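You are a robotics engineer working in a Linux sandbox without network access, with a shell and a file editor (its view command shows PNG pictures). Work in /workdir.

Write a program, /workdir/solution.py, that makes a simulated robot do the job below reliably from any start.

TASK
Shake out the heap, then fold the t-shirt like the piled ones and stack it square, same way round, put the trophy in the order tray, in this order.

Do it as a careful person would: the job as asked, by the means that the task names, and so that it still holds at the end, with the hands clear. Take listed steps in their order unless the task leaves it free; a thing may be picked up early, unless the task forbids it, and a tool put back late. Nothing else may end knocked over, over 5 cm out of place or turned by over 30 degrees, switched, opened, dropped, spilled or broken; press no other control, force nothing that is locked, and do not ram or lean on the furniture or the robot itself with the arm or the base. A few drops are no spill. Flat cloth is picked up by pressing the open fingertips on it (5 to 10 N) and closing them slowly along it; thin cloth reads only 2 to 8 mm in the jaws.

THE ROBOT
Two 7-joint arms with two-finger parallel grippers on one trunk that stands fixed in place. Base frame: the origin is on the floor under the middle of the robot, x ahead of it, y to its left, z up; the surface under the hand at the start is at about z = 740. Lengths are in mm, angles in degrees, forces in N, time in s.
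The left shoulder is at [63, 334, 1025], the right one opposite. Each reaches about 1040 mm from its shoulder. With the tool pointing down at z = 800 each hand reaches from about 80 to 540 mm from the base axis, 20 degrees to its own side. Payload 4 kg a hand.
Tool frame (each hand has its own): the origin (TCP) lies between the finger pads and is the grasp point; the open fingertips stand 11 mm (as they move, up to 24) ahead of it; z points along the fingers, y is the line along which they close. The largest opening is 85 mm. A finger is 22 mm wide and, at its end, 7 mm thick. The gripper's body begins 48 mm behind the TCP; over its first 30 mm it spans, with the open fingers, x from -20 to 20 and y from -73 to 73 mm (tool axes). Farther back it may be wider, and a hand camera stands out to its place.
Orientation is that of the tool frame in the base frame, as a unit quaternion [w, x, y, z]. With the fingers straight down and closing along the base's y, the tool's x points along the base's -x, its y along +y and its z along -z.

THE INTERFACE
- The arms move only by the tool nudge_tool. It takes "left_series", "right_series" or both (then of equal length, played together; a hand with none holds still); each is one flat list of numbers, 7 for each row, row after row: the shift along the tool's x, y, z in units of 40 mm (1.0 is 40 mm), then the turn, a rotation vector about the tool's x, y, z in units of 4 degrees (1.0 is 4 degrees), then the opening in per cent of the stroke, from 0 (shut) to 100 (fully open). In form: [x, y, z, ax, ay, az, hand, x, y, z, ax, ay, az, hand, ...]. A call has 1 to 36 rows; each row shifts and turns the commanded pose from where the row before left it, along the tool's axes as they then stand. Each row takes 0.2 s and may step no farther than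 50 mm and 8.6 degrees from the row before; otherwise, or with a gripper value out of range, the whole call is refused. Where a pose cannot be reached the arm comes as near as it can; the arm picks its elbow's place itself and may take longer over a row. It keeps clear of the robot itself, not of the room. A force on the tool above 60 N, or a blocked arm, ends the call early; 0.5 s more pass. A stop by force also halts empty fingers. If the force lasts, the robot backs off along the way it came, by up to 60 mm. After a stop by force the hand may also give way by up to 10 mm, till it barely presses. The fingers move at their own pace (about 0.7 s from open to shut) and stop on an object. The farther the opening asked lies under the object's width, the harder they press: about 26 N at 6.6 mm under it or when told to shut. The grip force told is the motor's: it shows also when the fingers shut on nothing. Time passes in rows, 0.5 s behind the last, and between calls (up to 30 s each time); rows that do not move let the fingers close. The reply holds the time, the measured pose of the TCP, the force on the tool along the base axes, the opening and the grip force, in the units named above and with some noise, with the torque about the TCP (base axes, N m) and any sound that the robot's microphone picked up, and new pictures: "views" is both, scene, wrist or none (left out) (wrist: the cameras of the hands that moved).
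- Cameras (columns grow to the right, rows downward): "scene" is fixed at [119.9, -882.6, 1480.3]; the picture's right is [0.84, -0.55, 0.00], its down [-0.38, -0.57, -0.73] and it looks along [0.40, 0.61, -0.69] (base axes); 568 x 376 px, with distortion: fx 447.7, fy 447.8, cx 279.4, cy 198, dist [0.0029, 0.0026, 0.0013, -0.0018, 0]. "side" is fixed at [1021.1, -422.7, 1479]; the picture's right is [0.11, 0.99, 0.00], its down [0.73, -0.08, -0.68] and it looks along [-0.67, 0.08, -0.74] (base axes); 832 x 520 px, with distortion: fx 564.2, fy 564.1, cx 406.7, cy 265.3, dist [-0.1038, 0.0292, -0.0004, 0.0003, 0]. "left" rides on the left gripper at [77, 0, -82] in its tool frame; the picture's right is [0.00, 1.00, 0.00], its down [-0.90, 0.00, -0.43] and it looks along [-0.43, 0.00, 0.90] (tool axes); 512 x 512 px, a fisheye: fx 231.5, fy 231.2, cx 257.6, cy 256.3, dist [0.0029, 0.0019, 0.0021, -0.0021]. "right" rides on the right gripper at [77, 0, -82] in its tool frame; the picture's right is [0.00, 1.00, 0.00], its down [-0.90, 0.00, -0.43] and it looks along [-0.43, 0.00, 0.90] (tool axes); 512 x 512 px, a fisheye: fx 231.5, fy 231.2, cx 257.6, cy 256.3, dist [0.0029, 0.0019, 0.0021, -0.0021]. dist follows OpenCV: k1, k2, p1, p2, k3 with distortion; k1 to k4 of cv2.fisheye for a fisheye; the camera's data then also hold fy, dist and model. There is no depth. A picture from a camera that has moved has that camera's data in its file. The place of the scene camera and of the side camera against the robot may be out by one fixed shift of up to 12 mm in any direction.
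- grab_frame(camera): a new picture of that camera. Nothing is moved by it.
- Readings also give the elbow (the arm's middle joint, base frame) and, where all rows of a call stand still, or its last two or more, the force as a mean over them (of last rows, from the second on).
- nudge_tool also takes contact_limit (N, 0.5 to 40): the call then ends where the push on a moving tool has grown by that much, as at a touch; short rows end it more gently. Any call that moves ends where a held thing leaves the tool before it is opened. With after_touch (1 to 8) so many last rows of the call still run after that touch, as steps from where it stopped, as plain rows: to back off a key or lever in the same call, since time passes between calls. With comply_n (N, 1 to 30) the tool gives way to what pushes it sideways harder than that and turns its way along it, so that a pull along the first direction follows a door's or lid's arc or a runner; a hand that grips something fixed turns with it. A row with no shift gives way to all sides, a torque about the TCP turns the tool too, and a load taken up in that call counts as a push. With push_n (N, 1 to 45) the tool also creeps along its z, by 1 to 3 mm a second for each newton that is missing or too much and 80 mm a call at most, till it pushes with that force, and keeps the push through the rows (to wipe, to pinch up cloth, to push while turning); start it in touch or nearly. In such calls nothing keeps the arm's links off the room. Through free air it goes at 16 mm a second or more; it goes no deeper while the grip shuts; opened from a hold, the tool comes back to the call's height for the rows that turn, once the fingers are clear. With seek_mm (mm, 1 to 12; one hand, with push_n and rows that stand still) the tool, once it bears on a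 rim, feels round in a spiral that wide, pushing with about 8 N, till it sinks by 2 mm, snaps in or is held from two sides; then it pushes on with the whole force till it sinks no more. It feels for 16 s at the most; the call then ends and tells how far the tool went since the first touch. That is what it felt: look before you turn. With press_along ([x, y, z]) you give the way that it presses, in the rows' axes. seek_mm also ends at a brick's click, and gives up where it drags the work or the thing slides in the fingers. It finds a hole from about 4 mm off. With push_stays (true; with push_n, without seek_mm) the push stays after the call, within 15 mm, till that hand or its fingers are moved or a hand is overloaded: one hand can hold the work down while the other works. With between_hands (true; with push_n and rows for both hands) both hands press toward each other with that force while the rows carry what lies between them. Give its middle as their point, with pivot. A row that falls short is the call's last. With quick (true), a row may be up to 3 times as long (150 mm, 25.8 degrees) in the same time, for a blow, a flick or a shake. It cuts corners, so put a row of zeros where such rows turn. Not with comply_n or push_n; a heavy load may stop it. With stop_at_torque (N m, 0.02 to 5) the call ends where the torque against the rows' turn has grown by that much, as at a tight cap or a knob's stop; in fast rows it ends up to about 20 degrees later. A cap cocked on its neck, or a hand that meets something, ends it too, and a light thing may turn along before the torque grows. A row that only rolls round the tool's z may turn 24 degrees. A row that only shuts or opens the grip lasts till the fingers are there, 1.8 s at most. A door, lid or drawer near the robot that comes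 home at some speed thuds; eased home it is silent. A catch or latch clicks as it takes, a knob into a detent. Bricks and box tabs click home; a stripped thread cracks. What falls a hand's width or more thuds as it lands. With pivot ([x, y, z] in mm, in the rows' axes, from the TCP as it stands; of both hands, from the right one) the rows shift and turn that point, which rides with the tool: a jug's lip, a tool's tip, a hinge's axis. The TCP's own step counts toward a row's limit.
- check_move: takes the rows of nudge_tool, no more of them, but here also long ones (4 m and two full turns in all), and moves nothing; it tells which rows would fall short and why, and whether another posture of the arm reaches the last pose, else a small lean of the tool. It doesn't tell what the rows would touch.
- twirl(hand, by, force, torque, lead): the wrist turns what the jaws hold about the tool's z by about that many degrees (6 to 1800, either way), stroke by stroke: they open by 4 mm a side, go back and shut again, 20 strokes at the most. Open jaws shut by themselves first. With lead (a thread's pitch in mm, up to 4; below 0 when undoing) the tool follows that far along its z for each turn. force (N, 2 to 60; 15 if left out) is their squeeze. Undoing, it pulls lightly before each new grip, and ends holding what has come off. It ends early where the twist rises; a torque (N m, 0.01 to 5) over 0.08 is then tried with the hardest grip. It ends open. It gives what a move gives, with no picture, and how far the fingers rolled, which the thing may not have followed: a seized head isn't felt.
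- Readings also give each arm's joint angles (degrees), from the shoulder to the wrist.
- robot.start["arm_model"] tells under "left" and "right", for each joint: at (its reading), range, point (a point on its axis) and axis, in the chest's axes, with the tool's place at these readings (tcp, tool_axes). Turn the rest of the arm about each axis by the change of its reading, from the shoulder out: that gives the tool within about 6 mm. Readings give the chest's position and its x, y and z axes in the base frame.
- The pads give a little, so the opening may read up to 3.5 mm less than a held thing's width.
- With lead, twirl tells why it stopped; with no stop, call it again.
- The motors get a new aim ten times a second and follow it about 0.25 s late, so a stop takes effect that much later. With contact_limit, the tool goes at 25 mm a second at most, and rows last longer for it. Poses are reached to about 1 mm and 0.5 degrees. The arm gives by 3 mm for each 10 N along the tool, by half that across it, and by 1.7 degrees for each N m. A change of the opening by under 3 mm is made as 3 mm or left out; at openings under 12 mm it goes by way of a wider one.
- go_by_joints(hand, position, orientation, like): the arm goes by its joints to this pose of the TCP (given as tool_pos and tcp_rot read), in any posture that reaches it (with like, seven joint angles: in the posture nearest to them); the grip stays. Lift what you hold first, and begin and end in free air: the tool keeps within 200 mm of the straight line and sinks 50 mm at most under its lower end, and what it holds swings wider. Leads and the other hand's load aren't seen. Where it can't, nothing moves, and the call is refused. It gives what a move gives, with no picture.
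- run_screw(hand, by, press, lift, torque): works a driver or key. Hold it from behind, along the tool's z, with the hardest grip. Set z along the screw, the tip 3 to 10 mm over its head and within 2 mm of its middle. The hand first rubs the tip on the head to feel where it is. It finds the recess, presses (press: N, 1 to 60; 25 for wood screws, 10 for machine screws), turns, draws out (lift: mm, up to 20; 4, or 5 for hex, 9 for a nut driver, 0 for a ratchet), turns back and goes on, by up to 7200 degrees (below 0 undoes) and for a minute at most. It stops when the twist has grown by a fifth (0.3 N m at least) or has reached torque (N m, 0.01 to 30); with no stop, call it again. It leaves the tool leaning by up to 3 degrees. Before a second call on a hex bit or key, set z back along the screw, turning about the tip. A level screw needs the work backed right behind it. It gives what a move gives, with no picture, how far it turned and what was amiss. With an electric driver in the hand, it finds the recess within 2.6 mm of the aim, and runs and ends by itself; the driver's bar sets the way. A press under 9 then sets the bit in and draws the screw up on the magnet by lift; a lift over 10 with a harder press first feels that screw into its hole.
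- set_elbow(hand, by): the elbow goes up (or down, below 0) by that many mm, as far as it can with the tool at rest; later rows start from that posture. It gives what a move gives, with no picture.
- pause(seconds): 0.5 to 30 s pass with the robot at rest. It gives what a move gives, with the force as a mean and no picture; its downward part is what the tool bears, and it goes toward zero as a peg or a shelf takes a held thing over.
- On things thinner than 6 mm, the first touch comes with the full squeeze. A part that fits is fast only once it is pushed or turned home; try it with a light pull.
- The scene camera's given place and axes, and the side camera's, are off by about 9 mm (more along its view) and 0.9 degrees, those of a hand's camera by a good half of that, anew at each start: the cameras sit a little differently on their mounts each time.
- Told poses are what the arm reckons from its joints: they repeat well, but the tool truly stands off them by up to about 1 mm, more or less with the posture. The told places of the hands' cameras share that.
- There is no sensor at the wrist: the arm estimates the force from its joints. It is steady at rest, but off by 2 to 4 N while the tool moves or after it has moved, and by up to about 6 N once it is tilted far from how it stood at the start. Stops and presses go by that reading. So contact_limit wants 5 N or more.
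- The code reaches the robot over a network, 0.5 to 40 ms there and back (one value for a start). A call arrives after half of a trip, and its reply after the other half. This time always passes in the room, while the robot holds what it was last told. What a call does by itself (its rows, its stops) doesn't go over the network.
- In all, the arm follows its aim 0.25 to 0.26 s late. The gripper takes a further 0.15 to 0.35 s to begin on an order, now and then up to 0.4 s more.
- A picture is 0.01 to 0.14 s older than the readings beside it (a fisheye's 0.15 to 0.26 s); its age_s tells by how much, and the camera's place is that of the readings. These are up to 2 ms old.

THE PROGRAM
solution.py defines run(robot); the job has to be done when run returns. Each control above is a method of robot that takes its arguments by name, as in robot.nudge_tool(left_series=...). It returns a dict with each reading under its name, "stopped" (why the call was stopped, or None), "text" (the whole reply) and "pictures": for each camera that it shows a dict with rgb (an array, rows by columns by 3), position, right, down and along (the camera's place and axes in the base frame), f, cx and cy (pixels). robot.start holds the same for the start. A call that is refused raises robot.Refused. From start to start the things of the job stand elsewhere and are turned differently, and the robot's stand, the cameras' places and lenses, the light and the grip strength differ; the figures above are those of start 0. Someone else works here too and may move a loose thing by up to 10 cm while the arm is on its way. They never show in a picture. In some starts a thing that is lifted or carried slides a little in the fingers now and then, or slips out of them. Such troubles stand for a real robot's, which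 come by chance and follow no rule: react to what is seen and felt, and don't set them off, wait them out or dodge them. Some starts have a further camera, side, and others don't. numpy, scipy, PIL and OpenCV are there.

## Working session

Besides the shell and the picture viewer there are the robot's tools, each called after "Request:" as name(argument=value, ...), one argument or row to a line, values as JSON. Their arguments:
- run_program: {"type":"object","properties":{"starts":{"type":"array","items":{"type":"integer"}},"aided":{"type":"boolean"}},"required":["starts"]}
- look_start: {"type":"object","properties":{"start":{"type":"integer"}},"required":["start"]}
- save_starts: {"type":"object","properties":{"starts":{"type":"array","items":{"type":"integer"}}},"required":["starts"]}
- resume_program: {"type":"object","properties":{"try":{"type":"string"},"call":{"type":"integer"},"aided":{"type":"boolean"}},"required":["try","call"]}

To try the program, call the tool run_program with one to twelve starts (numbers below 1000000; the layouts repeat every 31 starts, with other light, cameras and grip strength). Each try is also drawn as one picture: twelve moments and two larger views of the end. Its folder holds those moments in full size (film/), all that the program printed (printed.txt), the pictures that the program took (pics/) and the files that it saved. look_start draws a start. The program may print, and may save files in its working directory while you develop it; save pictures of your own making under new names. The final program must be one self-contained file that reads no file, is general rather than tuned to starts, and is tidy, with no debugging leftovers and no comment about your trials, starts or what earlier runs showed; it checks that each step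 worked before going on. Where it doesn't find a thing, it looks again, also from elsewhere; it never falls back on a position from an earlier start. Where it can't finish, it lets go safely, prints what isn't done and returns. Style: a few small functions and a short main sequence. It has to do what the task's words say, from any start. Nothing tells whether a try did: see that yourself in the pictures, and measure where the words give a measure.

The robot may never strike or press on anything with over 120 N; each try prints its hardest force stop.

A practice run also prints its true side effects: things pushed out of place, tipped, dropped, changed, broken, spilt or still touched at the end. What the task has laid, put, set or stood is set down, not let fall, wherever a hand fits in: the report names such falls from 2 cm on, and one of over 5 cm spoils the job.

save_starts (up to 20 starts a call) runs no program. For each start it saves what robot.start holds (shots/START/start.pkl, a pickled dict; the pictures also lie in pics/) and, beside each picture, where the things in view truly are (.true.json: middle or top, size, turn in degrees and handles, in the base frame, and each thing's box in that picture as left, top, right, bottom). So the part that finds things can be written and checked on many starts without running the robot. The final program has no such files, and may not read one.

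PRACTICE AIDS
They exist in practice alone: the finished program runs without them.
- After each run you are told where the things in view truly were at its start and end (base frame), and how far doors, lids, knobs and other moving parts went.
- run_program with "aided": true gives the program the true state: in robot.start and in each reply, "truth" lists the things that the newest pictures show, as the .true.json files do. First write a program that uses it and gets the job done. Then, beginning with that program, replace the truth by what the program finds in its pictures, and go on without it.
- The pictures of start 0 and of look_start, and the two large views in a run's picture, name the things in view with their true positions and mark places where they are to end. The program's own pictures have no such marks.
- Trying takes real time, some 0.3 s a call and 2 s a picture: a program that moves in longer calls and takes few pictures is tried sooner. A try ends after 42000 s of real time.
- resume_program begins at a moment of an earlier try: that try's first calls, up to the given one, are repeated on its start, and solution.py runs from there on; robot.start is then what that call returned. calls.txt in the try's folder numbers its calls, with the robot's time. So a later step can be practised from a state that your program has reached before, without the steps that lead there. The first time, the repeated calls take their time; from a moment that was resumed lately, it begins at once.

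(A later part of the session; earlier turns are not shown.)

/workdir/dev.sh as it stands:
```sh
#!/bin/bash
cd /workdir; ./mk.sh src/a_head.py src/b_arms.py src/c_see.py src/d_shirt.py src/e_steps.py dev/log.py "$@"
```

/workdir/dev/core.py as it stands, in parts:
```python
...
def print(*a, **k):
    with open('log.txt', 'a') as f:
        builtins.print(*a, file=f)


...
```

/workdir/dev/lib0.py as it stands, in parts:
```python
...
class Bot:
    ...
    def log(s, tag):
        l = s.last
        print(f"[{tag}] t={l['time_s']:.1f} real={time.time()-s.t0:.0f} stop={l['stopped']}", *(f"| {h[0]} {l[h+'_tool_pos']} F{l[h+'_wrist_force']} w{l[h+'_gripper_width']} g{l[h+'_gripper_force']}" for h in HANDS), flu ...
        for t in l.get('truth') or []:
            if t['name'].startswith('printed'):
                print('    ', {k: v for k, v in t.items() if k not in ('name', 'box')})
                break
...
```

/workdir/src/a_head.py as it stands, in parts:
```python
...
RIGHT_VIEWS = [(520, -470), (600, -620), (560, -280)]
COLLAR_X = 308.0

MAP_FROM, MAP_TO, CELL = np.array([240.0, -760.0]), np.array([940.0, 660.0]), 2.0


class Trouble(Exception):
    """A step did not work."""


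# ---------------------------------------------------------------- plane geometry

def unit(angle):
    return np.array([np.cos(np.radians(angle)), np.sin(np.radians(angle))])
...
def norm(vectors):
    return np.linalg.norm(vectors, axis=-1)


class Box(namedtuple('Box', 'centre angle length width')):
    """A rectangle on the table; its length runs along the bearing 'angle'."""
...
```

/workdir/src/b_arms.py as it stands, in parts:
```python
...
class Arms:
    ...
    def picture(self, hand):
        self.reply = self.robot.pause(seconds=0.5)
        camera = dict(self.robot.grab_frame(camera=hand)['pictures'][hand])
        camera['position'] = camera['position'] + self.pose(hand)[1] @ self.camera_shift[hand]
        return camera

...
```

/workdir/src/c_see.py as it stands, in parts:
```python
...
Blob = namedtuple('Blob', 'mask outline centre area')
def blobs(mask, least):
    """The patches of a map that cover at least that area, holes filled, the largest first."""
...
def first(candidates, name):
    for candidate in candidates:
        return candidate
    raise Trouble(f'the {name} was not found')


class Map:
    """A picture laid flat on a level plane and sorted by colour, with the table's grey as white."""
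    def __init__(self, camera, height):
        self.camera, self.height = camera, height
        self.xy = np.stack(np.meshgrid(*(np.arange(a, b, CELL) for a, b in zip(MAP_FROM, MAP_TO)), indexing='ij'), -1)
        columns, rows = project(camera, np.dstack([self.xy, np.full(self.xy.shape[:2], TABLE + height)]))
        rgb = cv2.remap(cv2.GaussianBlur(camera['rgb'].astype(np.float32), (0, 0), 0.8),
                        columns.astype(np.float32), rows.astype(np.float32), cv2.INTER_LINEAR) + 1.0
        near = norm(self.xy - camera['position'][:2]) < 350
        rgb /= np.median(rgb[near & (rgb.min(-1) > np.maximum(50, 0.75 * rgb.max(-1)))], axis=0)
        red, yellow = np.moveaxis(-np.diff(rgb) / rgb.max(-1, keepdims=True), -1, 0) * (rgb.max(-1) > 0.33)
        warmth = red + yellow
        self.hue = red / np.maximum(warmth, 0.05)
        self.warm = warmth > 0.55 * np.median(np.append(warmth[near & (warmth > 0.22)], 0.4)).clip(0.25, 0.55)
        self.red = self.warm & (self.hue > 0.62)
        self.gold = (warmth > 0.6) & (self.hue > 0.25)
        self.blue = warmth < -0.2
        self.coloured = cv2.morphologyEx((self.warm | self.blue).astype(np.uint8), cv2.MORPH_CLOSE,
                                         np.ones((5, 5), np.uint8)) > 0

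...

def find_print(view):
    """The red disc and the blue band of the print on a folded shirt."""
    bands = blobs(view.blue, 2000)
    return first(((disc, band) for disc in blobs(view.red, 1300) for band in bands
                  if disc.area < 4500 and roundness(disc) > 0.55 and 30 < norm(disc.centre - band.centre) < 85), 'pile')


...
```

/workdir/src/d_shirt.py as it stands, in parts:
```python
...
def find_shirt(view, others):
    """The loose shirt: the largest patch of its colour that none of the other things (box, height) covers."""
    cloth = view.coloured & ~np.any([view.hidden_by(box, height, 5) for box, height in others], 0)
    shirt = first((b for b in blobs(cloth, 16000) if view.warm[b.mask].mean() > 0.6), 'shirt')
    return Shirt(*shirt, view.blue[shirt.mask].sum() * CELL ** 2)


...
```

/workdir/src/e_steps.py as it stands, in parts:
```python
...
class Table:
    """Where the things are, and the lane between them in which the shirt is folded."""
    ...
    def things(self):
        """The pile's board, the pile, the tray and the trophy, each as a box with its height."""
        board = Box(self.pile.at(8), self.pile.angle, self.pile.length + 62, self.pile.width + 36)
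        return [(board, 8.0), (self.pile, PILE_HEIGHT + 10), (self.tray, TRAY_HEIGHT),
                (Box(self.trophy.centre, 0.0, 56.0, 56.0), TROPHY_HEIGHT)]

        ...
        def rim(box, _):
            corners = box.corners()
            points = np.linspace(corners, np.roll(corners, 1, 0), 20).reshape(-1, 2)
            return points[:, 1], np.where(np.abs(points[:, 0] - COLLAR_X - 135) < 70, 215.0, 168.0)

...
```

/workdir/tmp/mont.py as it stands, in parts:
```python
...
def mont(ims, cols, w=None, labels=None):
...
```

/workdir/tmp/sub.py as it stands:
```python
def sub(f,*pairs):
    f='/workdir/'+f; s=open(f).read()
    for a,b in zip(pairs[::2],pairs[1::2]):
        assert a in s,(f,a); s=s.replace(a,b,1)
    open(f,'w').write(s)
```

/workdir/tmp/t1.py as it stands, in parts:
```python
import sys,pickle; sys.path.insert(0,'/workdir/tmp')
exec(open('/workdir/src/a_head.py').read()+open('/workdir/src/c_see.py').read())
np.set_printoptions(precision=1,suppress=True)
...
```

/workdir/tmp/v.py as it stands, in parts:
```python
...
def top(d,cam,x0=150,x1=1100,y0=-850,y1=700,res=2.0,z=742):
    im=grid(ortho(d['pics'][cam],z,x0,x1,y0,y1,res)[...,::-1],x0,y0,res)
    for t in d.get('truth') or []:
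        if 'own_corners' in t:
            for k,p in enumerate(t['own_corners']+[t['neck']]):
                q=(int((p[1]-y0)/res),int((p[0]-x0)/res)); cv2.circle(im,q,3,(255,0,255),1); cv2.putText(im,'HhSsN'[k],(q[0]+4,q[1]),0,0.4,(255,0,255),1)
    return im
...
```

```bash
cd /workdir && cat tmp/sub.py tmp/brief.sh tmp/s.py tmp/f.py tmp/q.py tmp/e.py tmp/mock.py; nproc; free -g
```

```text
def sub(f,*pairs):
    f='/workdir/'+f; s=open(f).read()
    for a,b in zip(pairs[::2],pairs[1::2]):
        assert a in s,(f,a); s=s.replace(a,b,1)
    open(f,'w').write(s)
#!/bin/bash
for d in /workdir/runs/$1_start*; do echo "#### $d"; grep -E '^(==|!!|END|lane|   TEXT)|Trouble:|Error' $d/log.txt | cut -c1-${2:-170} | tr '\n' ';' | sed 's/== //g'; echo; done
# s.py RUNPREFIX cols width [start[:idx,..]...] : shirt looks of the runs (last picture of each search)
import sys,pickle,re,glob,cv2,numpy as np
sys.path.insert(0,'/workdir/tmp'); sys.path.insert(0,'/workdir/dev')
from v import top
from mont import mont
cols,w=int(sys.argv[2]),int(sys.argv[3]); ims=[];lab=[]
for a in sys.argv[4:] or [d.split('start')[1] for d in sorted(glob.glob(f'/workdir/runs/{sys.argv[1]}_start*'))]:
    s,*sel=a.split(':'); d=f'/workdir/runs/{sys.argv[1]}_start{s}'; L=open(d+'/log.txt').read().split('\n')+['','']
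    names=[]
    for i,l in enumerate(L):
        if l.startswith('    find_shirt') and L[i-1].startswith('<p'):
            n=L[i-1][1:4]; c=[float(v) for v in re.findall(r'\[ *(-?\d+)\. +(-?\d+)\.\]',l)[0]]
            if L[i+1].startswith('<p') and L[i+2].startswith('    find_shirt'): continue
            names.append((n,c))
    if sel: names=[names[k] for k in eval('['+sel[0]+']') if -len(names)<=k<len(names)]
    for n,c in names[:cols] if len(sys.argv[4:])!=1 else names:
        P=pickle.load(open(f'{d}/{n}.pkl','rb'))
        ims.append(top(P,list(P['pics'])[0],250,830,c[1]-290,c[1]+290,580/w,746)); lab.append(f'{s} {n}')
    while len(ims)%cols and len(sys.argv[4:])!=1 and not sel: ims.append(np.zeros((w,w,3),np.uint8)); lab.append('')
cv2.imwrite('/workdir/tmp/a.jpg',mont(ims,cols,w,lab))
# f.py RUN cols width [starts] : final pile pictures with the pile's outline
import sys,pickle,glob,cv2,numpy as np
sys.path.insert(0,'/workdir/tmp'); sys.path.insert(0,'/workdir/dev')
from fin import pileview
from mont import mont
cols,w=int(sys.argv[2]),int(sys.argv[3]); ims=[];lab=[]
for s in sys.argv[4:] or [d.split('start')[1] for d in sorted(glob.glob(f'/workdir/runs/{sys.argv[1]}_start*'))]:
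    d=f'/workdir/runs/{sys.argv[1]}_start{s}'
    ps=sorted(glob.glob(d+'/p[0-9]*.pkl'))
    T=None
    for p in ps:
        for t in pickle.load(open(p,'rb'))['truth']:
            if t['name'].startswith('folded') and t['centre'][2]>765: T=t
    if T is None: continue
    P=pickle.load(open(ps[-1],'rb'))
    cam=list(P['pics'].values())[0]
    if len(sys.argv)<0: print(T)
    u=np.array(T['neck'][:2])-np.array(T['centre'][:2]) if 'neck' in T else None
    ang=np.degrees(np.arctan2(u[1],u[0])) if u is not None else T['yaw']+90
    ims.append(pileview(cam,T['centre'],ang,795,w)); lab.append(s)
print(T)
cv2.imwrite('/workdir/tmp/a.jpg',mont(ims,cols,w,lab))
# q.py RUNDIR cols width cam x,y,z,r first last [step]: zoomed crops of staged pictures
import sys,pickle,cv2,numpy as np
sys.path.insert(0,'/workdir/tmp'); sys.path.insert(0,'/workdir/dev')
from fin import zoom
from mont import mont
d,cols,w=sys.argv[1],int(sys.argv[2]),int(sys.argv[3]); ims=[];lab=[]
for a in sys.argv[4:]:
    cam,g,sel=a.split(':')
    for n in eval('list('+sel+')'):
        P=pickle.load(open(f'/workdir/runs/{d}/q{n:02d}.pkl','rb'))
        c=P['pics'].get(cam)
        if c is None: ims.append(np.zeros((w,w,3),np.uint8))
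        elif g: v=[float(x) for x in g.split(',')]; ims.append(zoom(c,v[:3],v[3],w))
        else: ims.append(c['rgb'][...,::-1].copy())
        lab.append(f"{n} {P['tag']}")
cv2.imwrite('/workdir/tmp/a.jpg',mont(ims,cols,w,lab))
# e.py RUNDIR : packet, final pile and profile of a resumed try
import pickle,glob,cv2,numpy as np,sys,re
sys.path.insert(0,'/workdir/tmp'); sys.path.insert(0,'/workdir/dev')
from fin import zoom,pileview
from mont import mont
d=f'/workdir/runs/{sys.argv[1]}/'
ps=sorted(glob.glob(d+'p*.pkl')); qs=sorted(glob.glob(d+'q*.pkl'))
def L(p):
    P=pickle.load(open(p,'rb')); return P['pics'],{t['name'].split()[0]:t for t in P['truth'] if not(t['name'].startswith('folded') and t['centre'][2]<765)}
c,t=L(ps[-3]); ims=[pileview(list(c.values())[0],t['printed']['centre'],0,762,450,150)]
c,t=L(ps[-1]); T=t['folded']; ims.append(pileview(c['left'],T['centre'],T['yaw']+90,805,450,150)); print(t['printed'])
c,t=L(qs[-1]); ims+=[zoom(c['right'],(*T['centre'][:2],800),150,450), zoom(c['scene'],(*T['centre'][:2],800),150,450)]
for a in sys.argv[2:]:
    n,cam=a.split(':'); c,t=L(d+f'q{int(n):02d}.pkl'); ims.append(zoom(c[cam],t['printed']['centre'],170,450) if cam in('side','scene') else c[cam]['rgb'][...,::-1].copy())
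cv2.imwrite('/workdir/tmp/a.jpg',mont(ims,4,450,['packet','pile','','']+sys.argv[2:]))
import pickle,sys,os
os.chdir('/workdir/tmp')
exec(''.join(open('/workdir/src/'+f).read() for f in('a_head.py','b_arms.py','c_see.py','d_shirt.py','e_steps.py')))
np.set_printoptions(precision=0,suppress=True,linewidth=200)
L=lambda n,c='left': pickle.load(open(f'/workdir/runs/{n}.pkl','rb'))['pics'][c]
class R:
    class Refused(Exception): pass
    def __init__(s):
        s.p={'left':np.array([374.8,-32.9,1013.9]),'right':np.array([407.6,-596.6,1086.5])}; s.a={h:np.diag([-1.,1,-1]) for h in HANDS}; s.g={h:100 for h in HANDS}; s.t=0
        s.start=s.rep()
    def rep(s):
        d={'stopped':None,'time_s':s.t,'text':''}
        for h in HANDS: d[h+'_tool_pos']=list(s.p[h]); d[h+'_tcp_rot']=list(np.roll(Rotation.from_matrix(s.a[h]).as_quat(),1)); d[h+'_gripper_width']=42 if s.g[h]==43 else max(3,s.g[h]*.85)
        return d
    def nudge_tool(s,left_series=None,right_series=None,quick=False,**o):
        import traceback
        for h,r in zip(HANDS,(left_series,right_series)):
            if r is None: continue
            r=np.reshape(r,(-1,7)); assert len(r)<=36; k=3 if quick else 1
            for w in r:
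                assert norm(w[:3])*40<=50*k and norm(w[3:6])*4<=8.6*k,w
                s.p[h]=s.p[h]+s.a[h]@w[:3]*40; s.a[h]=s.a[h]@Rotation.from_rotvec(w[3:6]*4,degrees=True).as_matrix(); s.g[h]=w[6]
            n=len(r)
        s.t+=n*.2+.5
        print([f.name for f in traceback.extract_stack() if f.name not in('play','move','carry','nudge_tool')][-1],n,*[A[0].__class__.measured(type('X',(),{'pose':lambda _,h:(s.p[h],s.a[h])})(),h,s.g[h])-[0,0,740,0,0,0,0] for h in HANDS],o or '')
        return s.rep()
    def go_by_joints(s,hand,position,orientation,like):
        s.p[hand]=np.array(position); s.a[hand]=Rotation.from_quat(np.roll(orientation,-1)).as_matrix(); return s.rep()
    def pause(s,seconds): return s.rep()
    def grab_frame(s,camera): return {'pictures':{camera:L('015_start24/t180','right')}}
S=sys.argv[1] if len(sys.argv)>1 else '24'
shirts=iter([f'015_start{S}/h','008_start31/c','008_start31/e','008_start31/e','011_start31/f3','011_start31/f3','011_start31/g3','011_start31/g3','013_start31/h1'])
def search(arms,hand,finder,height,places,z=330.):
    cam={find_pile:lambda:L(f'015_start{S}/p180'),find_trophy:lambda:L(f'015_start{S}/t90','right'),find_tray:lambda:L(f'015_start{S}/y','right')}.get(finder,lambda:L(next(shirts)))()
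    return finder(Map(cam,height))
calibrate=lambda *a:None
A=[]
_i=Arms.__init__
def __init__(s,r): A.append(s); _i(s,r)
Arms.__init__=__init__
r=R(); run(r); print('time',r.t)
2
               total        used        free      shared  buff/cache   available
Mem:               3           0           3           0           0           3
Swap:              0           0           0
```

```bash
cd /workdir && cat tmp/v.py tmp/mont.py tmp/fin.py; ls shots/10 shots/10/pics; cat shots/10/pics/*side*.true.json | head -60; ls runs/018_start53 runs/024_start85
```

```text
import sys, pickle, cv2, numpy as np
sys.path.insert(0,'/workdir/tmp'); sys.path.insert(0,'/workdir/dev')
from mont import mont
from lib0 import *
def grid(im,x0,y0,res,step=100):
    im=im.copy()
    for x in range(int(np.ceil(x0/step))*step,int(x0+im.shape[0]*res),step):
        r=int((x-x0)/res); cv2.line(im,(0,r),(8,r),(0,0,255),1); cv2.putText(im,str(x),(10,r+4),0,0.35,(0,0,255),1)
        for y in range(int(np.ceil(y0/step))*step,int(y0+im.shape[1]*res),step):
            c=int((y-y0)/res); cv2.drawMarker(im,(c,r),(0,0,255),cv2.MARKER_CROSS,5,1)
    for y in range(int(np.ceil(y0/step))*step,int(y0+im.shape[1]*res),step):
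        c=int((y-y0)/res); cv2.putText(im,str(y),(c-12,im.shape[0]-4),0,0.35,(0,0,255),1)
    return im
def top(d,cam,x0=150,x1=1100,y0=-850,y1=700,res=2.0,z=742):
    im=grid(ortho(d['pics'][cam],z,x0,x1,y0,y1,res)[...,::-1],x0,y0,res)
    for t in d.get('truth') or []:
        if 'own_corners' in t:
            for k,p in enumerate(t['own_corners']+[t['neck']]):
                q=(int((p[1]-y0)/res),int((p[0]-x0)/res)); cv2.circle(im,q,3,(255,0,255),1); cv2.putText(im,'HhSsN'[k],(q[0]+4,q[1]),0,0.4,(255,0,255),1)
    return im
if __name__=='__main__':
    run=sys.argv[1]; ims=[]; lab=[]
    cols=int(sys.argv[2]); w=int(sys.argv[3])
    for a in sys.argv[4:]:
        n,c=a.split(':')[:2]
        d=pickle.load(open(f"/workdir/runs/{run}{n}.pkl" if "/" in n else f"/workdir/runs/{run}/{n}.pkl","rb"))
        if c.startswith('T'):
            ext=[float(v) for v in a.split(':')[2].split(',')] if a.count(':')>1 else []
            ims.append(top(d,c[1:],*ext))
        else: ims.append(d['pics'][c]['rgb'][...,::-1].copy())
        lab.append(a[:18])
    cv2.imwrite('/workdir/tmp/a.jpg',mont(ims,cols,w,lab))
import sys, cv2, numpy as np
def mont(ims, cols, w=None, labels=None):
    out=[]
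    w=w or ims[0].shape[1]
    ims=[cv2.resize(i,(w,int(i.shape[0]*w/i.shape[1])),interpolation=cv2.INTER_AREA if i.shape[1]>w else cv2.INTER_CUBIC) for i in ims]
    h=max(i.shape[0] for i in ims)
    rows=(len(ims)+cols-1)//cols
    M=np.zeros((rows*h,cols*w,3),np.uint8)
    for k,i in enumerate(ims):
        if i.ndim==2: i=cv2.cvtColor(i,cv2.COLOR_GRAY2BGR)
        r,c=divmod(k,cols)
        M[r*h:r*h+i.shape[0],c*w:(c+1)*w]=i
        if labels: cv2.putText(M,str(labels[k]),(c*w+4,r*h+16),0,0.5,(0,0,255),2)
    return M
if __name__=='__main__':
    import os
    out=sys.argv[1]; cols=int(sys.argv[2]); w=int(sys.argv[3]); fs=sys.argv[4:]
    cv2.imwrite(out,mont([cv2.imread(f) for f in fs],cols,w,['/'.join(f.replace('/pics','').split('/')[-2:])[:-4] for f in fs]))
import sys,pickle,cv2,numpy as np
sys.path.insert(0,'/workdir/tmp'); sys.path.insert(0,'/workdir/dev')
from lib0 import project
def pileview(cam,c,ang,z,W=420,R=175):
    u=np.array([np.cos(np.radians(ang)),np.sin(np.radians(ang))]); v=np.array([-u[1],u[0]])
    s,t=np.meshgrid(np.linspace(R,-R,W),np.linspace(R,-R,W),indexing='ij')
    P=np.concatenate([np.array(c[:2])+s[...,None]*u+t[...,None]*v,np.full((W,W,1),z)],-1)
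    uv=project(cam,P).astype(np.float32)
    im=cv2.remap(cam['rgb'][...,::-1].copy(),uv[...,0],uv[...,1],cv2.INTER_CUBIC)
    k=W/2/R
    for g,col in((0,(0,0,255)),(25,(0,160,0)),(-25,(0,160,0))):
        cv2.rectangle(im,(int(W/2-(94.5+g)*k),int(W/2-(114.5+g)*k)),(int(W/2+(94.5+g)*k),int(W/2+(114.5+g)*k)),col,1)
    return im
def zoom(cam,p,r,W=420,H=None):
    H=H or W
    q=project(cam,np.array(p,float)); r=cam['f']*r/np.linalg.norm(np.array(p)-cam['position']); s=W/(2*r)
    return cv2.warpAffine(cam['rgb'][...,::-1].copy(),np.array([[s,0,W/2-s*q[0]],[0,s,H/2-s*q[1]]]),(W,H),flags=cv2.INTER_CUBIC)
shots/10:
pics
start.pkl

shots/10/pics:
000_left.json
000_left.png
000_left.true.json
000_right.json
000_right.png
000_right.true.json
000_scene.json
000_scene.png
000_scene.true.json
000_side.json
000_side.png
000_side.true.json
{"time_s": 0.0, "things": [{"name": "printed yellow t-shirt", "centre": [607.0, -99.0, 772.0], "corners": [[559.0, 18.0, 748.0], [509.0, -55.0, 742.0], [678.0, -199.0, 744.0], [708.0, -150.0, 744.0]], "top_z": 851.0, "own_corners": [[686.0, -95.0, 741.0], [614.0, -104.0, 741.0], [558.0, -1.0, 741.0], [662.0, -176.0, 741.0]], "lies_open": 0.2, "neck": [523.0, -77.0, 745.0], "box": [467, 244, 557, 338]}, {"name": "trophy", "centre": [475.0, -418.0, 785.0], "size": [44.0, 44.0, 90.0], "yaw": 2.0, "tilt": 0, "foot_top_z": [740.0, 830.0], "box": [346, 333, 380, 390]}, {"name": "order tray", "top": [612.0, -432.0, 744.0], "size": [108.0, 148.0], "yaw": 178.0}, {"name": "order tray", "centre": [612.0, -432.0, 755.0], "size": [115.0, 155.0, 30.0], "yaw": 178.0, "tilt": 0, "foot_top_z": [740.0, 770.0], "box": [374, 361, 481, 466]}]}runs/018_start53:
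calls.txt
film.png
log.txt
p01.pkl
p02.pkl
p03.pkl
p04.pkl
p05.pkl
p06.pkl
p07.pkl
p08.pkl
p09.pkl
p10.pkl
p11.pkl
p12.pkl
p13.pkl
p14.pkl
p15.pkl
p16.pkl
p17.pkl
p18.pkl
p19.pkl
p20.pkl
p21.pkl
p22.pkl
p23.pkl
p24.pkl
p25.pkl
p26.pkl
p27.pkl
p28.pkl
p29.pkl
printed.txt
solution.py

runs/024_start85:
calls.txt
film.png
log.txt
p01.pkl
p02.pkl
p03.pkl
p04.pkl
p05.pkl
p06.pkl
p07.pkl
printed.txt
solution.py
```

```bash
cd /workdir && cat > tmp/edge.py <<'EOF'
import sys,pickle,cv2,numpy as np,glob
sys.path.insert(0,'/workdir/tmp'); sys.path.insert(0,'/workdir/dev')
from v import top
from mont import mont
ims=[];lab=[]
for d in sorted(glob.glob('/workdir/runs/01[678]_start*')):
    L=open(d+'/log.txt').read().split('\n')
    n=[L[i-1][1:4] for i,l in enumerate(L) if l.startswith('    find_shirt') and L[i-1].startswith('<p')]
    if not n: continue
    P=pickle.load(open(f'{d}/{n[0]}.pkl','rb'))
    ims.append(top(P,list(P['pics'])[0],100,1100,-600,500,3.0,740)); lab.append(d.split('start')[1])
cv2.imwrite('/workdir/tmp/a.jpg',mont(ims,6,300,lab))
EOF
python3 tmp/edge.py
```

```text
(no output)
```

View /workdir/tmp/a.jpg

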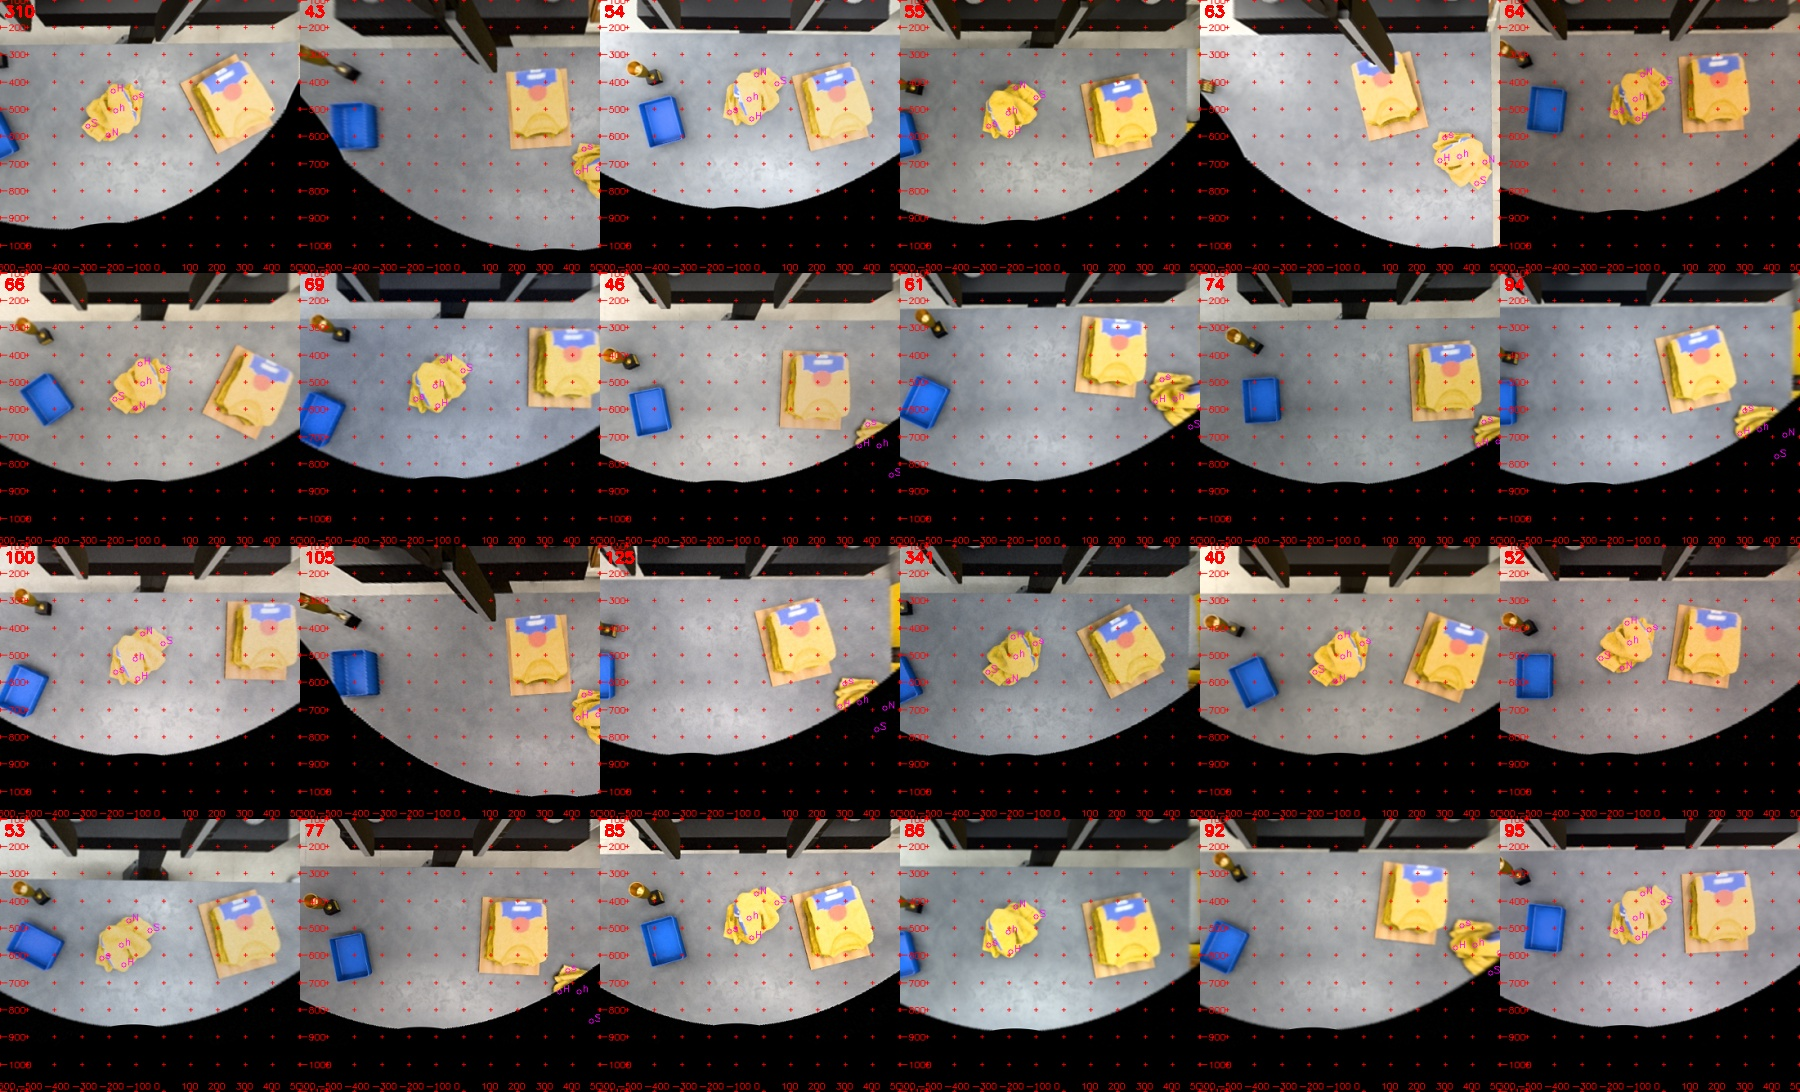

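```bash
cd /workdir && rm -rf src_024 && cp -r src src_024 && cd tmp && cat > ed1.py <<'EOF'
from sub import sub
sub('src/a_head.py',
"""COLLAR_X = 308.0

MAP_FROM, MAP_TO, CELL = np.array([240.0, -760.0]), np.array([940.0, 660.0]), 2.0
""",
"""LEFT_VIEWS = [(450, 230), (560, 60), (560, 400)]

MAP_FROM, MAP_TO, CELL = np.array([180.0, -780.0]), np.array([1000.0, 760.0]), 2.0
""",
'''    """A step did not work."""
''',
'''    """A step did not work."""


class Missed(Trouble):
    """A grasp came up empty before anything was moved."""
''')
sub('src/c_see.py',
"""        near = norm(self.xy - camera['position'][:2]) < 350
""",
"""        self.grey = rgb.mean(-1)
        self.rim = cv2.dilate(np.pad(self.grey[1:-1, 1:-1] <= 1.0, 1, constant_values=True).astype(np.uint8),
                              np.ones((7, 7), np.uint8)) > 0
        near = norm(self.xy - camera['position'][:2]) < 350
""",
'''def find_print(view):''',
'''def find_edge(view):
    """The x of the table's near edge: the last step in brightness that runs right across the picture."""
    strip = np.log(view.grey[:, np.abs(view.xy[0, :, 1] - view.camera['position'][1]) < 300])
    steps, x = np.median(np.abs(strip[8:] - strip[:-8]), axis=1), view.xy[4:-4, 0, 0]
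    return x[(steps > 0.12) & (x < 450)].max(initial=MAP_FROM[0]) - 4 * CELL


def find_print(view):''')
sub('src/d_shirt.py',
'''    """The loose shirt: the largest patch of its colour that none of the other things (box, height) covers."""
''',
'''    """The loose shirt: the nearest patch of its colour, wholly in view, that no other thing (box, height) covers."""
''',
"""    shirt = first((b for b in blobs(cloth, 16000) if view.warm[b.mask].mean() > 0.6), 'shirt')
""",
"""    patches = [b for b in blobs(cloth, 16000)
               if b.area < 175000 and view.warm[b.mask].mean() > 0.6 and not view.rim[b.mask].any()]
    shirt = first(sorted(patches, key=lambda b: norm(b.centre - view.camera['position'][:2])), 'shirt')
""")
EOF
python3 ed1.py && cat > t4.py <<'EOF'
import pickle,glob,re,sys
exec(''.join(open('/workdir/src/'+f).read() for f in('a_head.py','b_arms.py','c_see.py','d_shirt.py')))
np.set_printoptions(precision=2,suppress=True,linewidth=200)
for d in sorted(glob.glob('/workdir/runs/01[678]_start*')):
    L=open(d+'/log.txt').read().split('\n')
    n=[L[i-1][1:4] for i,l in enumerate(L) if (l.startswith('    find_shirt') or l.startswith('!! find_shirt')) and L[i-1].startswith('<p')]
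    if not n: continue
    P=pickle.load(open(f'{d}/{n[0]}.pkl','rb')); cam=list(P['pics'].values())[0]
    v=Map(cam,0.0)
    strip = np.log(v.grey[:, np.abs(v.xy[0, :, 1] - v.camera['position'][1]) < 300])
    steps, x = np.median(np.abs(strip[8:] - strip[:-8]), axis=1), v.xy[4:-4, 0, 0]
    e=find_edge(v)
    print(d[-8:],cam['position'],e,'peak',steps[abs(x-e)<10].max().round(2),'beyond',steps[(x>e+25)&(x<450)].max().round(3), 'rim', (v.rim&(norm(v.xy-cam['position'][:2])<300)).sum())
EOF
python3 t4.py
```

```text
start310 [ 512.75 -183.63 1169.79] 198.0 peak 2.53 beyond 0.115 rim 0
_start43 [ 530.39  -72.67 1164.1 ] 264.0 peak 0.14 beyond 0.03 rim 0
_start54 [ 526.81 -100.3  1164.69] 220.0 peak 1.58 beyond 0.042 rim 0
_start55 [ 529.34 -164.24 1168.64] 242.0 peak 0.16 beyond 0.076 rim 0
_start63 [ 508.16 -238.68 1170.73] 216.0 peak 0.99 beyond 0.031 rim 0
_start64 [ 521.98 -144.71 1166.01] 224.0 peak 1.43 beyond 0.052 rim 0
_start66 [ 528.84  -90.6  1164.  ] 274.0 peak 0.21 beyond 0.035 rim 0
_start69 [ 514.71  -91.19 1163.93] 256.0 peak 0.12 beyond 0.036 rim 0
_start46 [ 531.54 -164.82 1164.97] 214.0 peak 2.07 beyond 0.11 rim 0
_start61 [ 527.13 -190.94 1165.41] 224.0 peak 2.34 beyond 0.029 rim 0
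_start74 [ 534.21  -76.9  1165.28] 270.0 peak 0.17 beyond 0.032 rim 0
_start94 [ 536.31 -271.61 1164.6 ] 222.0 peak 1.35 beyond 0.033 rim 0
start100 [ 529.88  -92.49 1165.61] 210.0 peak 2.19 beyond 0.095 rim 0
start105 [ 521.25  -73.98 1165.05] 268.0 peak 0.14 beyond 0.029 rim 0
start125 [ 527.5  -263.52 1165.41] 220.0 peak 2.16 beyond 0.03 rim 0
start341 [ 531.23 -189.96 1165.39] 212.0 peak 2.07 beyond 0.116 rim 0
_start40 [ 527.3   -91.83 1164.61] 272.0 peak 0.21 beyond 0.041 rim 0
_start52 [ 526.6  -187.17 1165.6 ] 226.0 peak 1.94 beyond 0.04 rim 0
_start53 [ 524.02 -112.74 1165.44] 322.0 peak 0.23 beyond 0.049 rim 0
_start77 [ 530.46 -160.08 1165.69] 266.0 peak 0.13 beyond 0.029 rim 0
_start85 [ 520.55 -103.51 1163.3 ] 224.0 peak 2.04 beyond 0.048 rim 0
_start86 [ 536.4  -177.96 1165.6 ] 272.0 peak 0.19 beyond 0.044 rim 0
_start92 [ 531.09 -185.87 1165.18] 218.0 peak 1.91 beyond 0.028 rim 0
_start95 [ 525.01 -146.44 1165.01] 208.0 peak 2.53 beyond 0.037 rim 0
```

```bash
cd /workdir/tmp && cat > ed2.py <<'EOF'
from sub import sub
sub('src/c_see.py',
"""    steps, x = np.median(np.abs(strip[8:] - strip[:-8]), axis=1), view.xy[4:-4, 0, 0]
    return x[(steps > 0.12) & (x < 450)].max(initial=MAP_FROM[0]) - 4 * CELL
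""",
"""    steps, x = np.abs(np.median(strip[8:] - strip[:-8], axis=1)), view.xy[4:-4, 0, 0]
    return x[(steps > 0.055) & (x < 420)].max(initial=MAP_FROM[0]) - 4 * CELL
""")
sub('tmp/t4.py',"np.median(np.abs(strip[8:] - strip[:-8]), axis=1)","np.abs(np.median(strip[8:] - strip[:-8], axis=1))")
EOF
python3 ed2.py; python3 t4.py
cat > t5.py <<'EOF'
# all shirt looks: does the new finder agree with the truth?
import pickle,glob,re,sys
exec(''.join(open('/workdir/src/'+f).read() for f in('a_head.py','b_arms.py','c_see.py','d_shirt.py','e_steps.py')))
np.set_printoptions(precision=0,suppress=True,linewidth=200)
num=lambda s:[float(x) for x in re.findall(r'-?\d+\.?\d*',s)]
for d in sorted(glob.glob('/workdir/runs/01[678]_start*')):
    L=open(d+'/log.txt').read().split('\n')
    t=Table.__new__(Table); out=[]
    for i,l in enumerate(L):
        if l.startswith('    find_pile'): v=num(l.split('{')[0]); t.pile=Box(np.array(v[:2]),*v[2:5])
        if l.startswith('    find_tray'): v=num(l.split('{')[0]); t.tray=Box(np.array(v[:2]),*v[2:5])
        if l.startswith('    find_trophy'): v=num(l.split('{')[0]); t.trophy=Blob(None,None,np.array(v[:2]),0)
        if (l.startswith('    find_shirt') or l.startswith('!! find_shirt')) and L[i-1].startswith('<p'):
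            P=pickle.load(open(f'{d}/{L[i-1][1:4]}.pkl','rb')); cam=list(P['pics'].values())[0]
            old=num(l.split('area')[0])[:2] if l[0]!='!' else None
            try: new=find_shirt(Map(cam,6.0),t.things()).centre
            except Trouble: new=None
            if (old is None)!=(new is None) or (old is not None and norm(new-old)>6): out.append((L[i-1][1:4],cam['position'][:2],old,new))
    print(d[-8:],out)
EOF
python3 t5.py
```

```text
start310 [ 512.75 -183.63 1169.79] 230.0 peak 0.07 beyond 0.04 rim 0
_start43 [ 530.39  -72.67 1164.1 ] 268.0 peak 0.12 beyond 0.016 rim 0
_start54 [ 526.81 -100.3  1164.69] 220.0 peak 1.58 beyond 0.032 rim 0
_start55 [ 529.34 -164.24 1168.64] 250.0 peak 0.14 beyond 0.049 rim 0
_start63 [ 508.16 -238.68 1170.73] 216.0 peak 0.74 beyond 0.019 rim 0
_start64 [ 521.98 -144.71 1166.01] 224.0 peak 1.43 beyond 0.026 rim 0
_start66 [ 528.84  -90.6  1164.  ] 276.0 peak 0.19 beyond 0.021 rim 0
_start69 [ 514.71  -91.19 1163.93] 262.0 peak 0.1 beyond 0.021 rim 0
_start46 [ 531.54 -164.82 1164.97] 264.0 peak 0.07 beyond 0.017 rim 0
_start61 [ 527.13 -190.94 1165.41] 224.0 peak 2.34 beyond 0.022 rim 0
_start74 [ 534.21  -76.9  1165.28] 266.0 peak 0.12 beyond 0.02 rim 0
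_start94 [ 536.31 -271.61 1164.6 ] 222.0 peak 1.35 beyond 0.022 rim 0
start100 [ 529.88  -92.49 1165.61] 240.0 peak 0.09 beyond 0.043 rim 0
start105 [ 521.25  -73.98 1165.05] 270.0 peak 0.1 beyond 0.017 rim 0
start125 [ 527.5  -263.52 1165.41] 220.0 peak 2.16 beyond 0.023 rim 0
start341 [ 531.23 -189.96 1165.39] 240.0 peak 0.09 beyond 0.042 rim 0
_start40 [ 527.3   -91.83 1164.61] 272.0 peak 0.14 beyond 0.02 rim 0
_start52 [ 526.6  -187.17 1165.6 ] 226.0 peak 1.94 beyond 0.021 rim 0
_start53 [ 524.02 -112.74 1165.44] 326.0 peak 0.23 beyond 0.041 rim 0
_start77 [ 530.46 -160.08 1165.69] 270.0 peak 0.08 beyond 0.02 rim 0
_start85 [ 520.55 -103.51 1163.3 ] 224.0 peak 2.04 beyond 0.027 rim 0
_start86 [ 536.4  -177.96 1165.6 ] 274.0 peak 0.14 beyond 0.023 rim 0
_start92 [ 531.09 -185.87 1165.18] 220.0 peak 1.34 beyond 0.021 rim 0
_start95 [ 525.01 -146.44 1165.01] 210.0 peak 2.12 beyond 0.02 rim 0
start310 []
_start43 [('p17', array([531., -73.]), [694.0, 283.0], None)]
_start54 [('p16', array([ 527., -100.]), [540.0, -149.0], array([ 540., -111.])), ('p17', array([ 532., -140.]), [540.0, -147.0], array([ 540., -111.])), ('p18', array([ 527., -100.]), [510.0, -176.0], array([ 503., -136.])), ('p19', array([ 503., -167.]), [511.0, -172.0], array([ 504., -134.])), ('p20', array([ 527., -100.]), [538.0, -141.0], array([ 537., -103.])), ('p21', array([ 527., -101.]), [517.0, -163.0], array([ 511., -124.])), ('p22', array([ 510., -156.]), [517.0, -162.0], array([ 511., -123.])), ('p23', array([ 526., -100.]), [529.0, -151.0], array([ 527., -114.])), ('p24', array([ 522., -145.]), [529.0, -150.0], array([ 527., -114.])), ('p25', array([ 527., -100.]), [513.0, -170.0], array([ 506., -128.])), ('p26', array([ 505., -162.]), [513.0, -168.0], array([ 506., -128.])), ('p27', array([ 526.,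 -100.]), [528.0, -156.0], array([ 526., -119.])), ('p28', array([ 522., -150.]), [529.0, -155.0], array([ 526., -119.])), ('p29', array([ 527., -100.]), [517.0, -180.0], array([ 511., -138.])), ('p30', array([ 509., -169.]), [518.0, -177.0], array([ 511., -136.]))]
_start55 []
_start63 []
_start64 [('p19', array([ 522., -145.]), [529.0, -193.0], array([ 534., -152.])), ('p20', array([ 514., -183.]), [528.0, -193.0], array([ 533., -153.])), ('p21', array([ 522., -144.]), [509.0, -223.0], array([ 511., -182.])), ('p22', array([ 493., -209.]), [509.0, -221.0], array([ 510., -182.])), ('p23', array([ 522., -144.]), [543.0, -201.0], array([ 550., -159.])), ('p24', array([ 526., -187.]), [542.0, -200.0], array([ 550., -159.])), ('p25', array([ 522., -145.]), [503.0, -220.0], array([ 503., -179.])), ('p26', array([ 488., -207.]), [503.0, -218.0], array([ 503., -179.])), ('p28', array([ 560., -143.]), [563.0, -197.0], array([ 575., -153.])), ('p30', array([ 522., -145.]), [546.0, -194.0], array([ 554., -153.])), ('p31', array([ 529., -181.]), [545.0, -194.0], array([ 553., -153.])), ('p32', array([ 522., -144.]), [512.0, -201.0], array([ 514., -158.])), ('p33', array([ 497., -190.]), [511.0, -200.0], array([ 513., -159.]))]
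_start66 []
_start69 []
_start46 [('p16', array([ 532., -165.]), [533.0, -199.0], None), ('p17', array([ 531., -165.]), [537.0, -168.0], None), ('p18', array([ 531., -164.]), [537.0, -168.0], None), ('p19', array([ 531., -164.]), [539.0, -208.0], None), ('p20', array([ 531., -164.]), [539.0, -208.0], None), ('p22', array([ 531., -164.]), [419.0, -206.0], None)]
_start61 [('p16', array([ 527., -191.]), [533.0, -199.0], None), ('p17', array([ 527., -192.]), [537.0, -168.0], None), ('p18', array([ 527., -192.]), [537.0, -168.0], None), ('p19', array([ 527., -192.]), [539.0, -208.0], None), ('p20', array([ 527., -192.]), [539.0, -208.0], None), ('p22', array([ 527., -193.]), [419.0, -206.0], None)]
_start74 [('p16', array([534., -77.]), [533.0, -199.0], None), ('p17', array([534., -77.]), [537.0, -168.0], None), ('p18', array([534., -77.]), [537.0, -168.0], None), ('p19', array([534., -76.]), [539.0, -208.0], None), ('p20', array([534., -76.]), [539.0, -208.0], None), ('p22', array([534., -77.]), [419.0, -206.0], None)]
_start94 [('p16', array([ 536., -272.]), [533.0, -199.0], None), ('p17', array([ 537., -271.]), [537.0, -168.0], None), ('p18', array([ 536., -272.]), [537.0, -168.0], None), ('p19', array([ 537., -271.]), [539.0, -208.0], None), ('p20', array([ 537., -271.]), [539.0, -208.0], None), ('p22', array([ 537., -272.]), [419.0, -206.0], None)]
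start100 []
start105 [('p17', array([521., -74.]), [695.0, 279.0], None)]
start125 [('p14', array([ 528., -264.]), [329.0, 528.0], None)]
start341 [('p13', array([ 531., -190.]), [351.0, 557.0], array([ 513., -185.])), ('p16', array([ 512., -193.]), [341.0, 553.0], array([ 513., -185.])), ('p18', array([ 681., -100.]), [541.0, 571.0], array([ 509., -185.]))]
_start40 []
_start52 [('p14', array([ 527., -187.]), [340.0, 568.0], array([ 465., -136.]))]
_start53 []
_start77 [('p14', array([ 530., -160.]), [356.0, 598.0], None), ('p18', array([ 531., -160.]), [358.0, 598.0], None)]
_start85 []
_start86 [('p14', array([ 536., -178.]), [360.0, 566.0], array([ 504., -195.])), ('p18', array([ 512., -196.]), [340.0, 552.0], array([ 505., -195.])), ('p19', array([ 536., -177.]), [359.0, 565.0], array([ 504., -195.])), ('p23', array([ 512., -197.]), [342.0, 553.0], array([ 505., -195.])), ('p24', array([ 536., -178.]), [360.0, 566.0], array([ 504., -195.])), ('p28', array([ 513., -196.]), [340.0, 552.0], array([ 505., -195.])), ('p29', array([ 537., -177.]), [359.0, 565.0], array([ 505., -196.])), ('p33', array([ 512., -196.]), [341.0, 553.0], array([ 505., -195.])), ('p34', array([ 537., -178.]), [360.0, 565.0], array([ 504., -195.])), ('p38', array([ 512., -196.]), [340.0, 552.0], array([ 505., -195.])), ('p39', array([ 536., -178.]), [360.0, 566.0], array([ 504., -195.])), ('p43', array([ 512., -196.]), [339.0, 552.0], array([ 505., -195.]))]
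_start92 [('p14', array([ 531., -186.]), [345.0, 569.0], None), ('p15', array([341., 568.]), [560.0, 412.0], None)]
_start95 []
```

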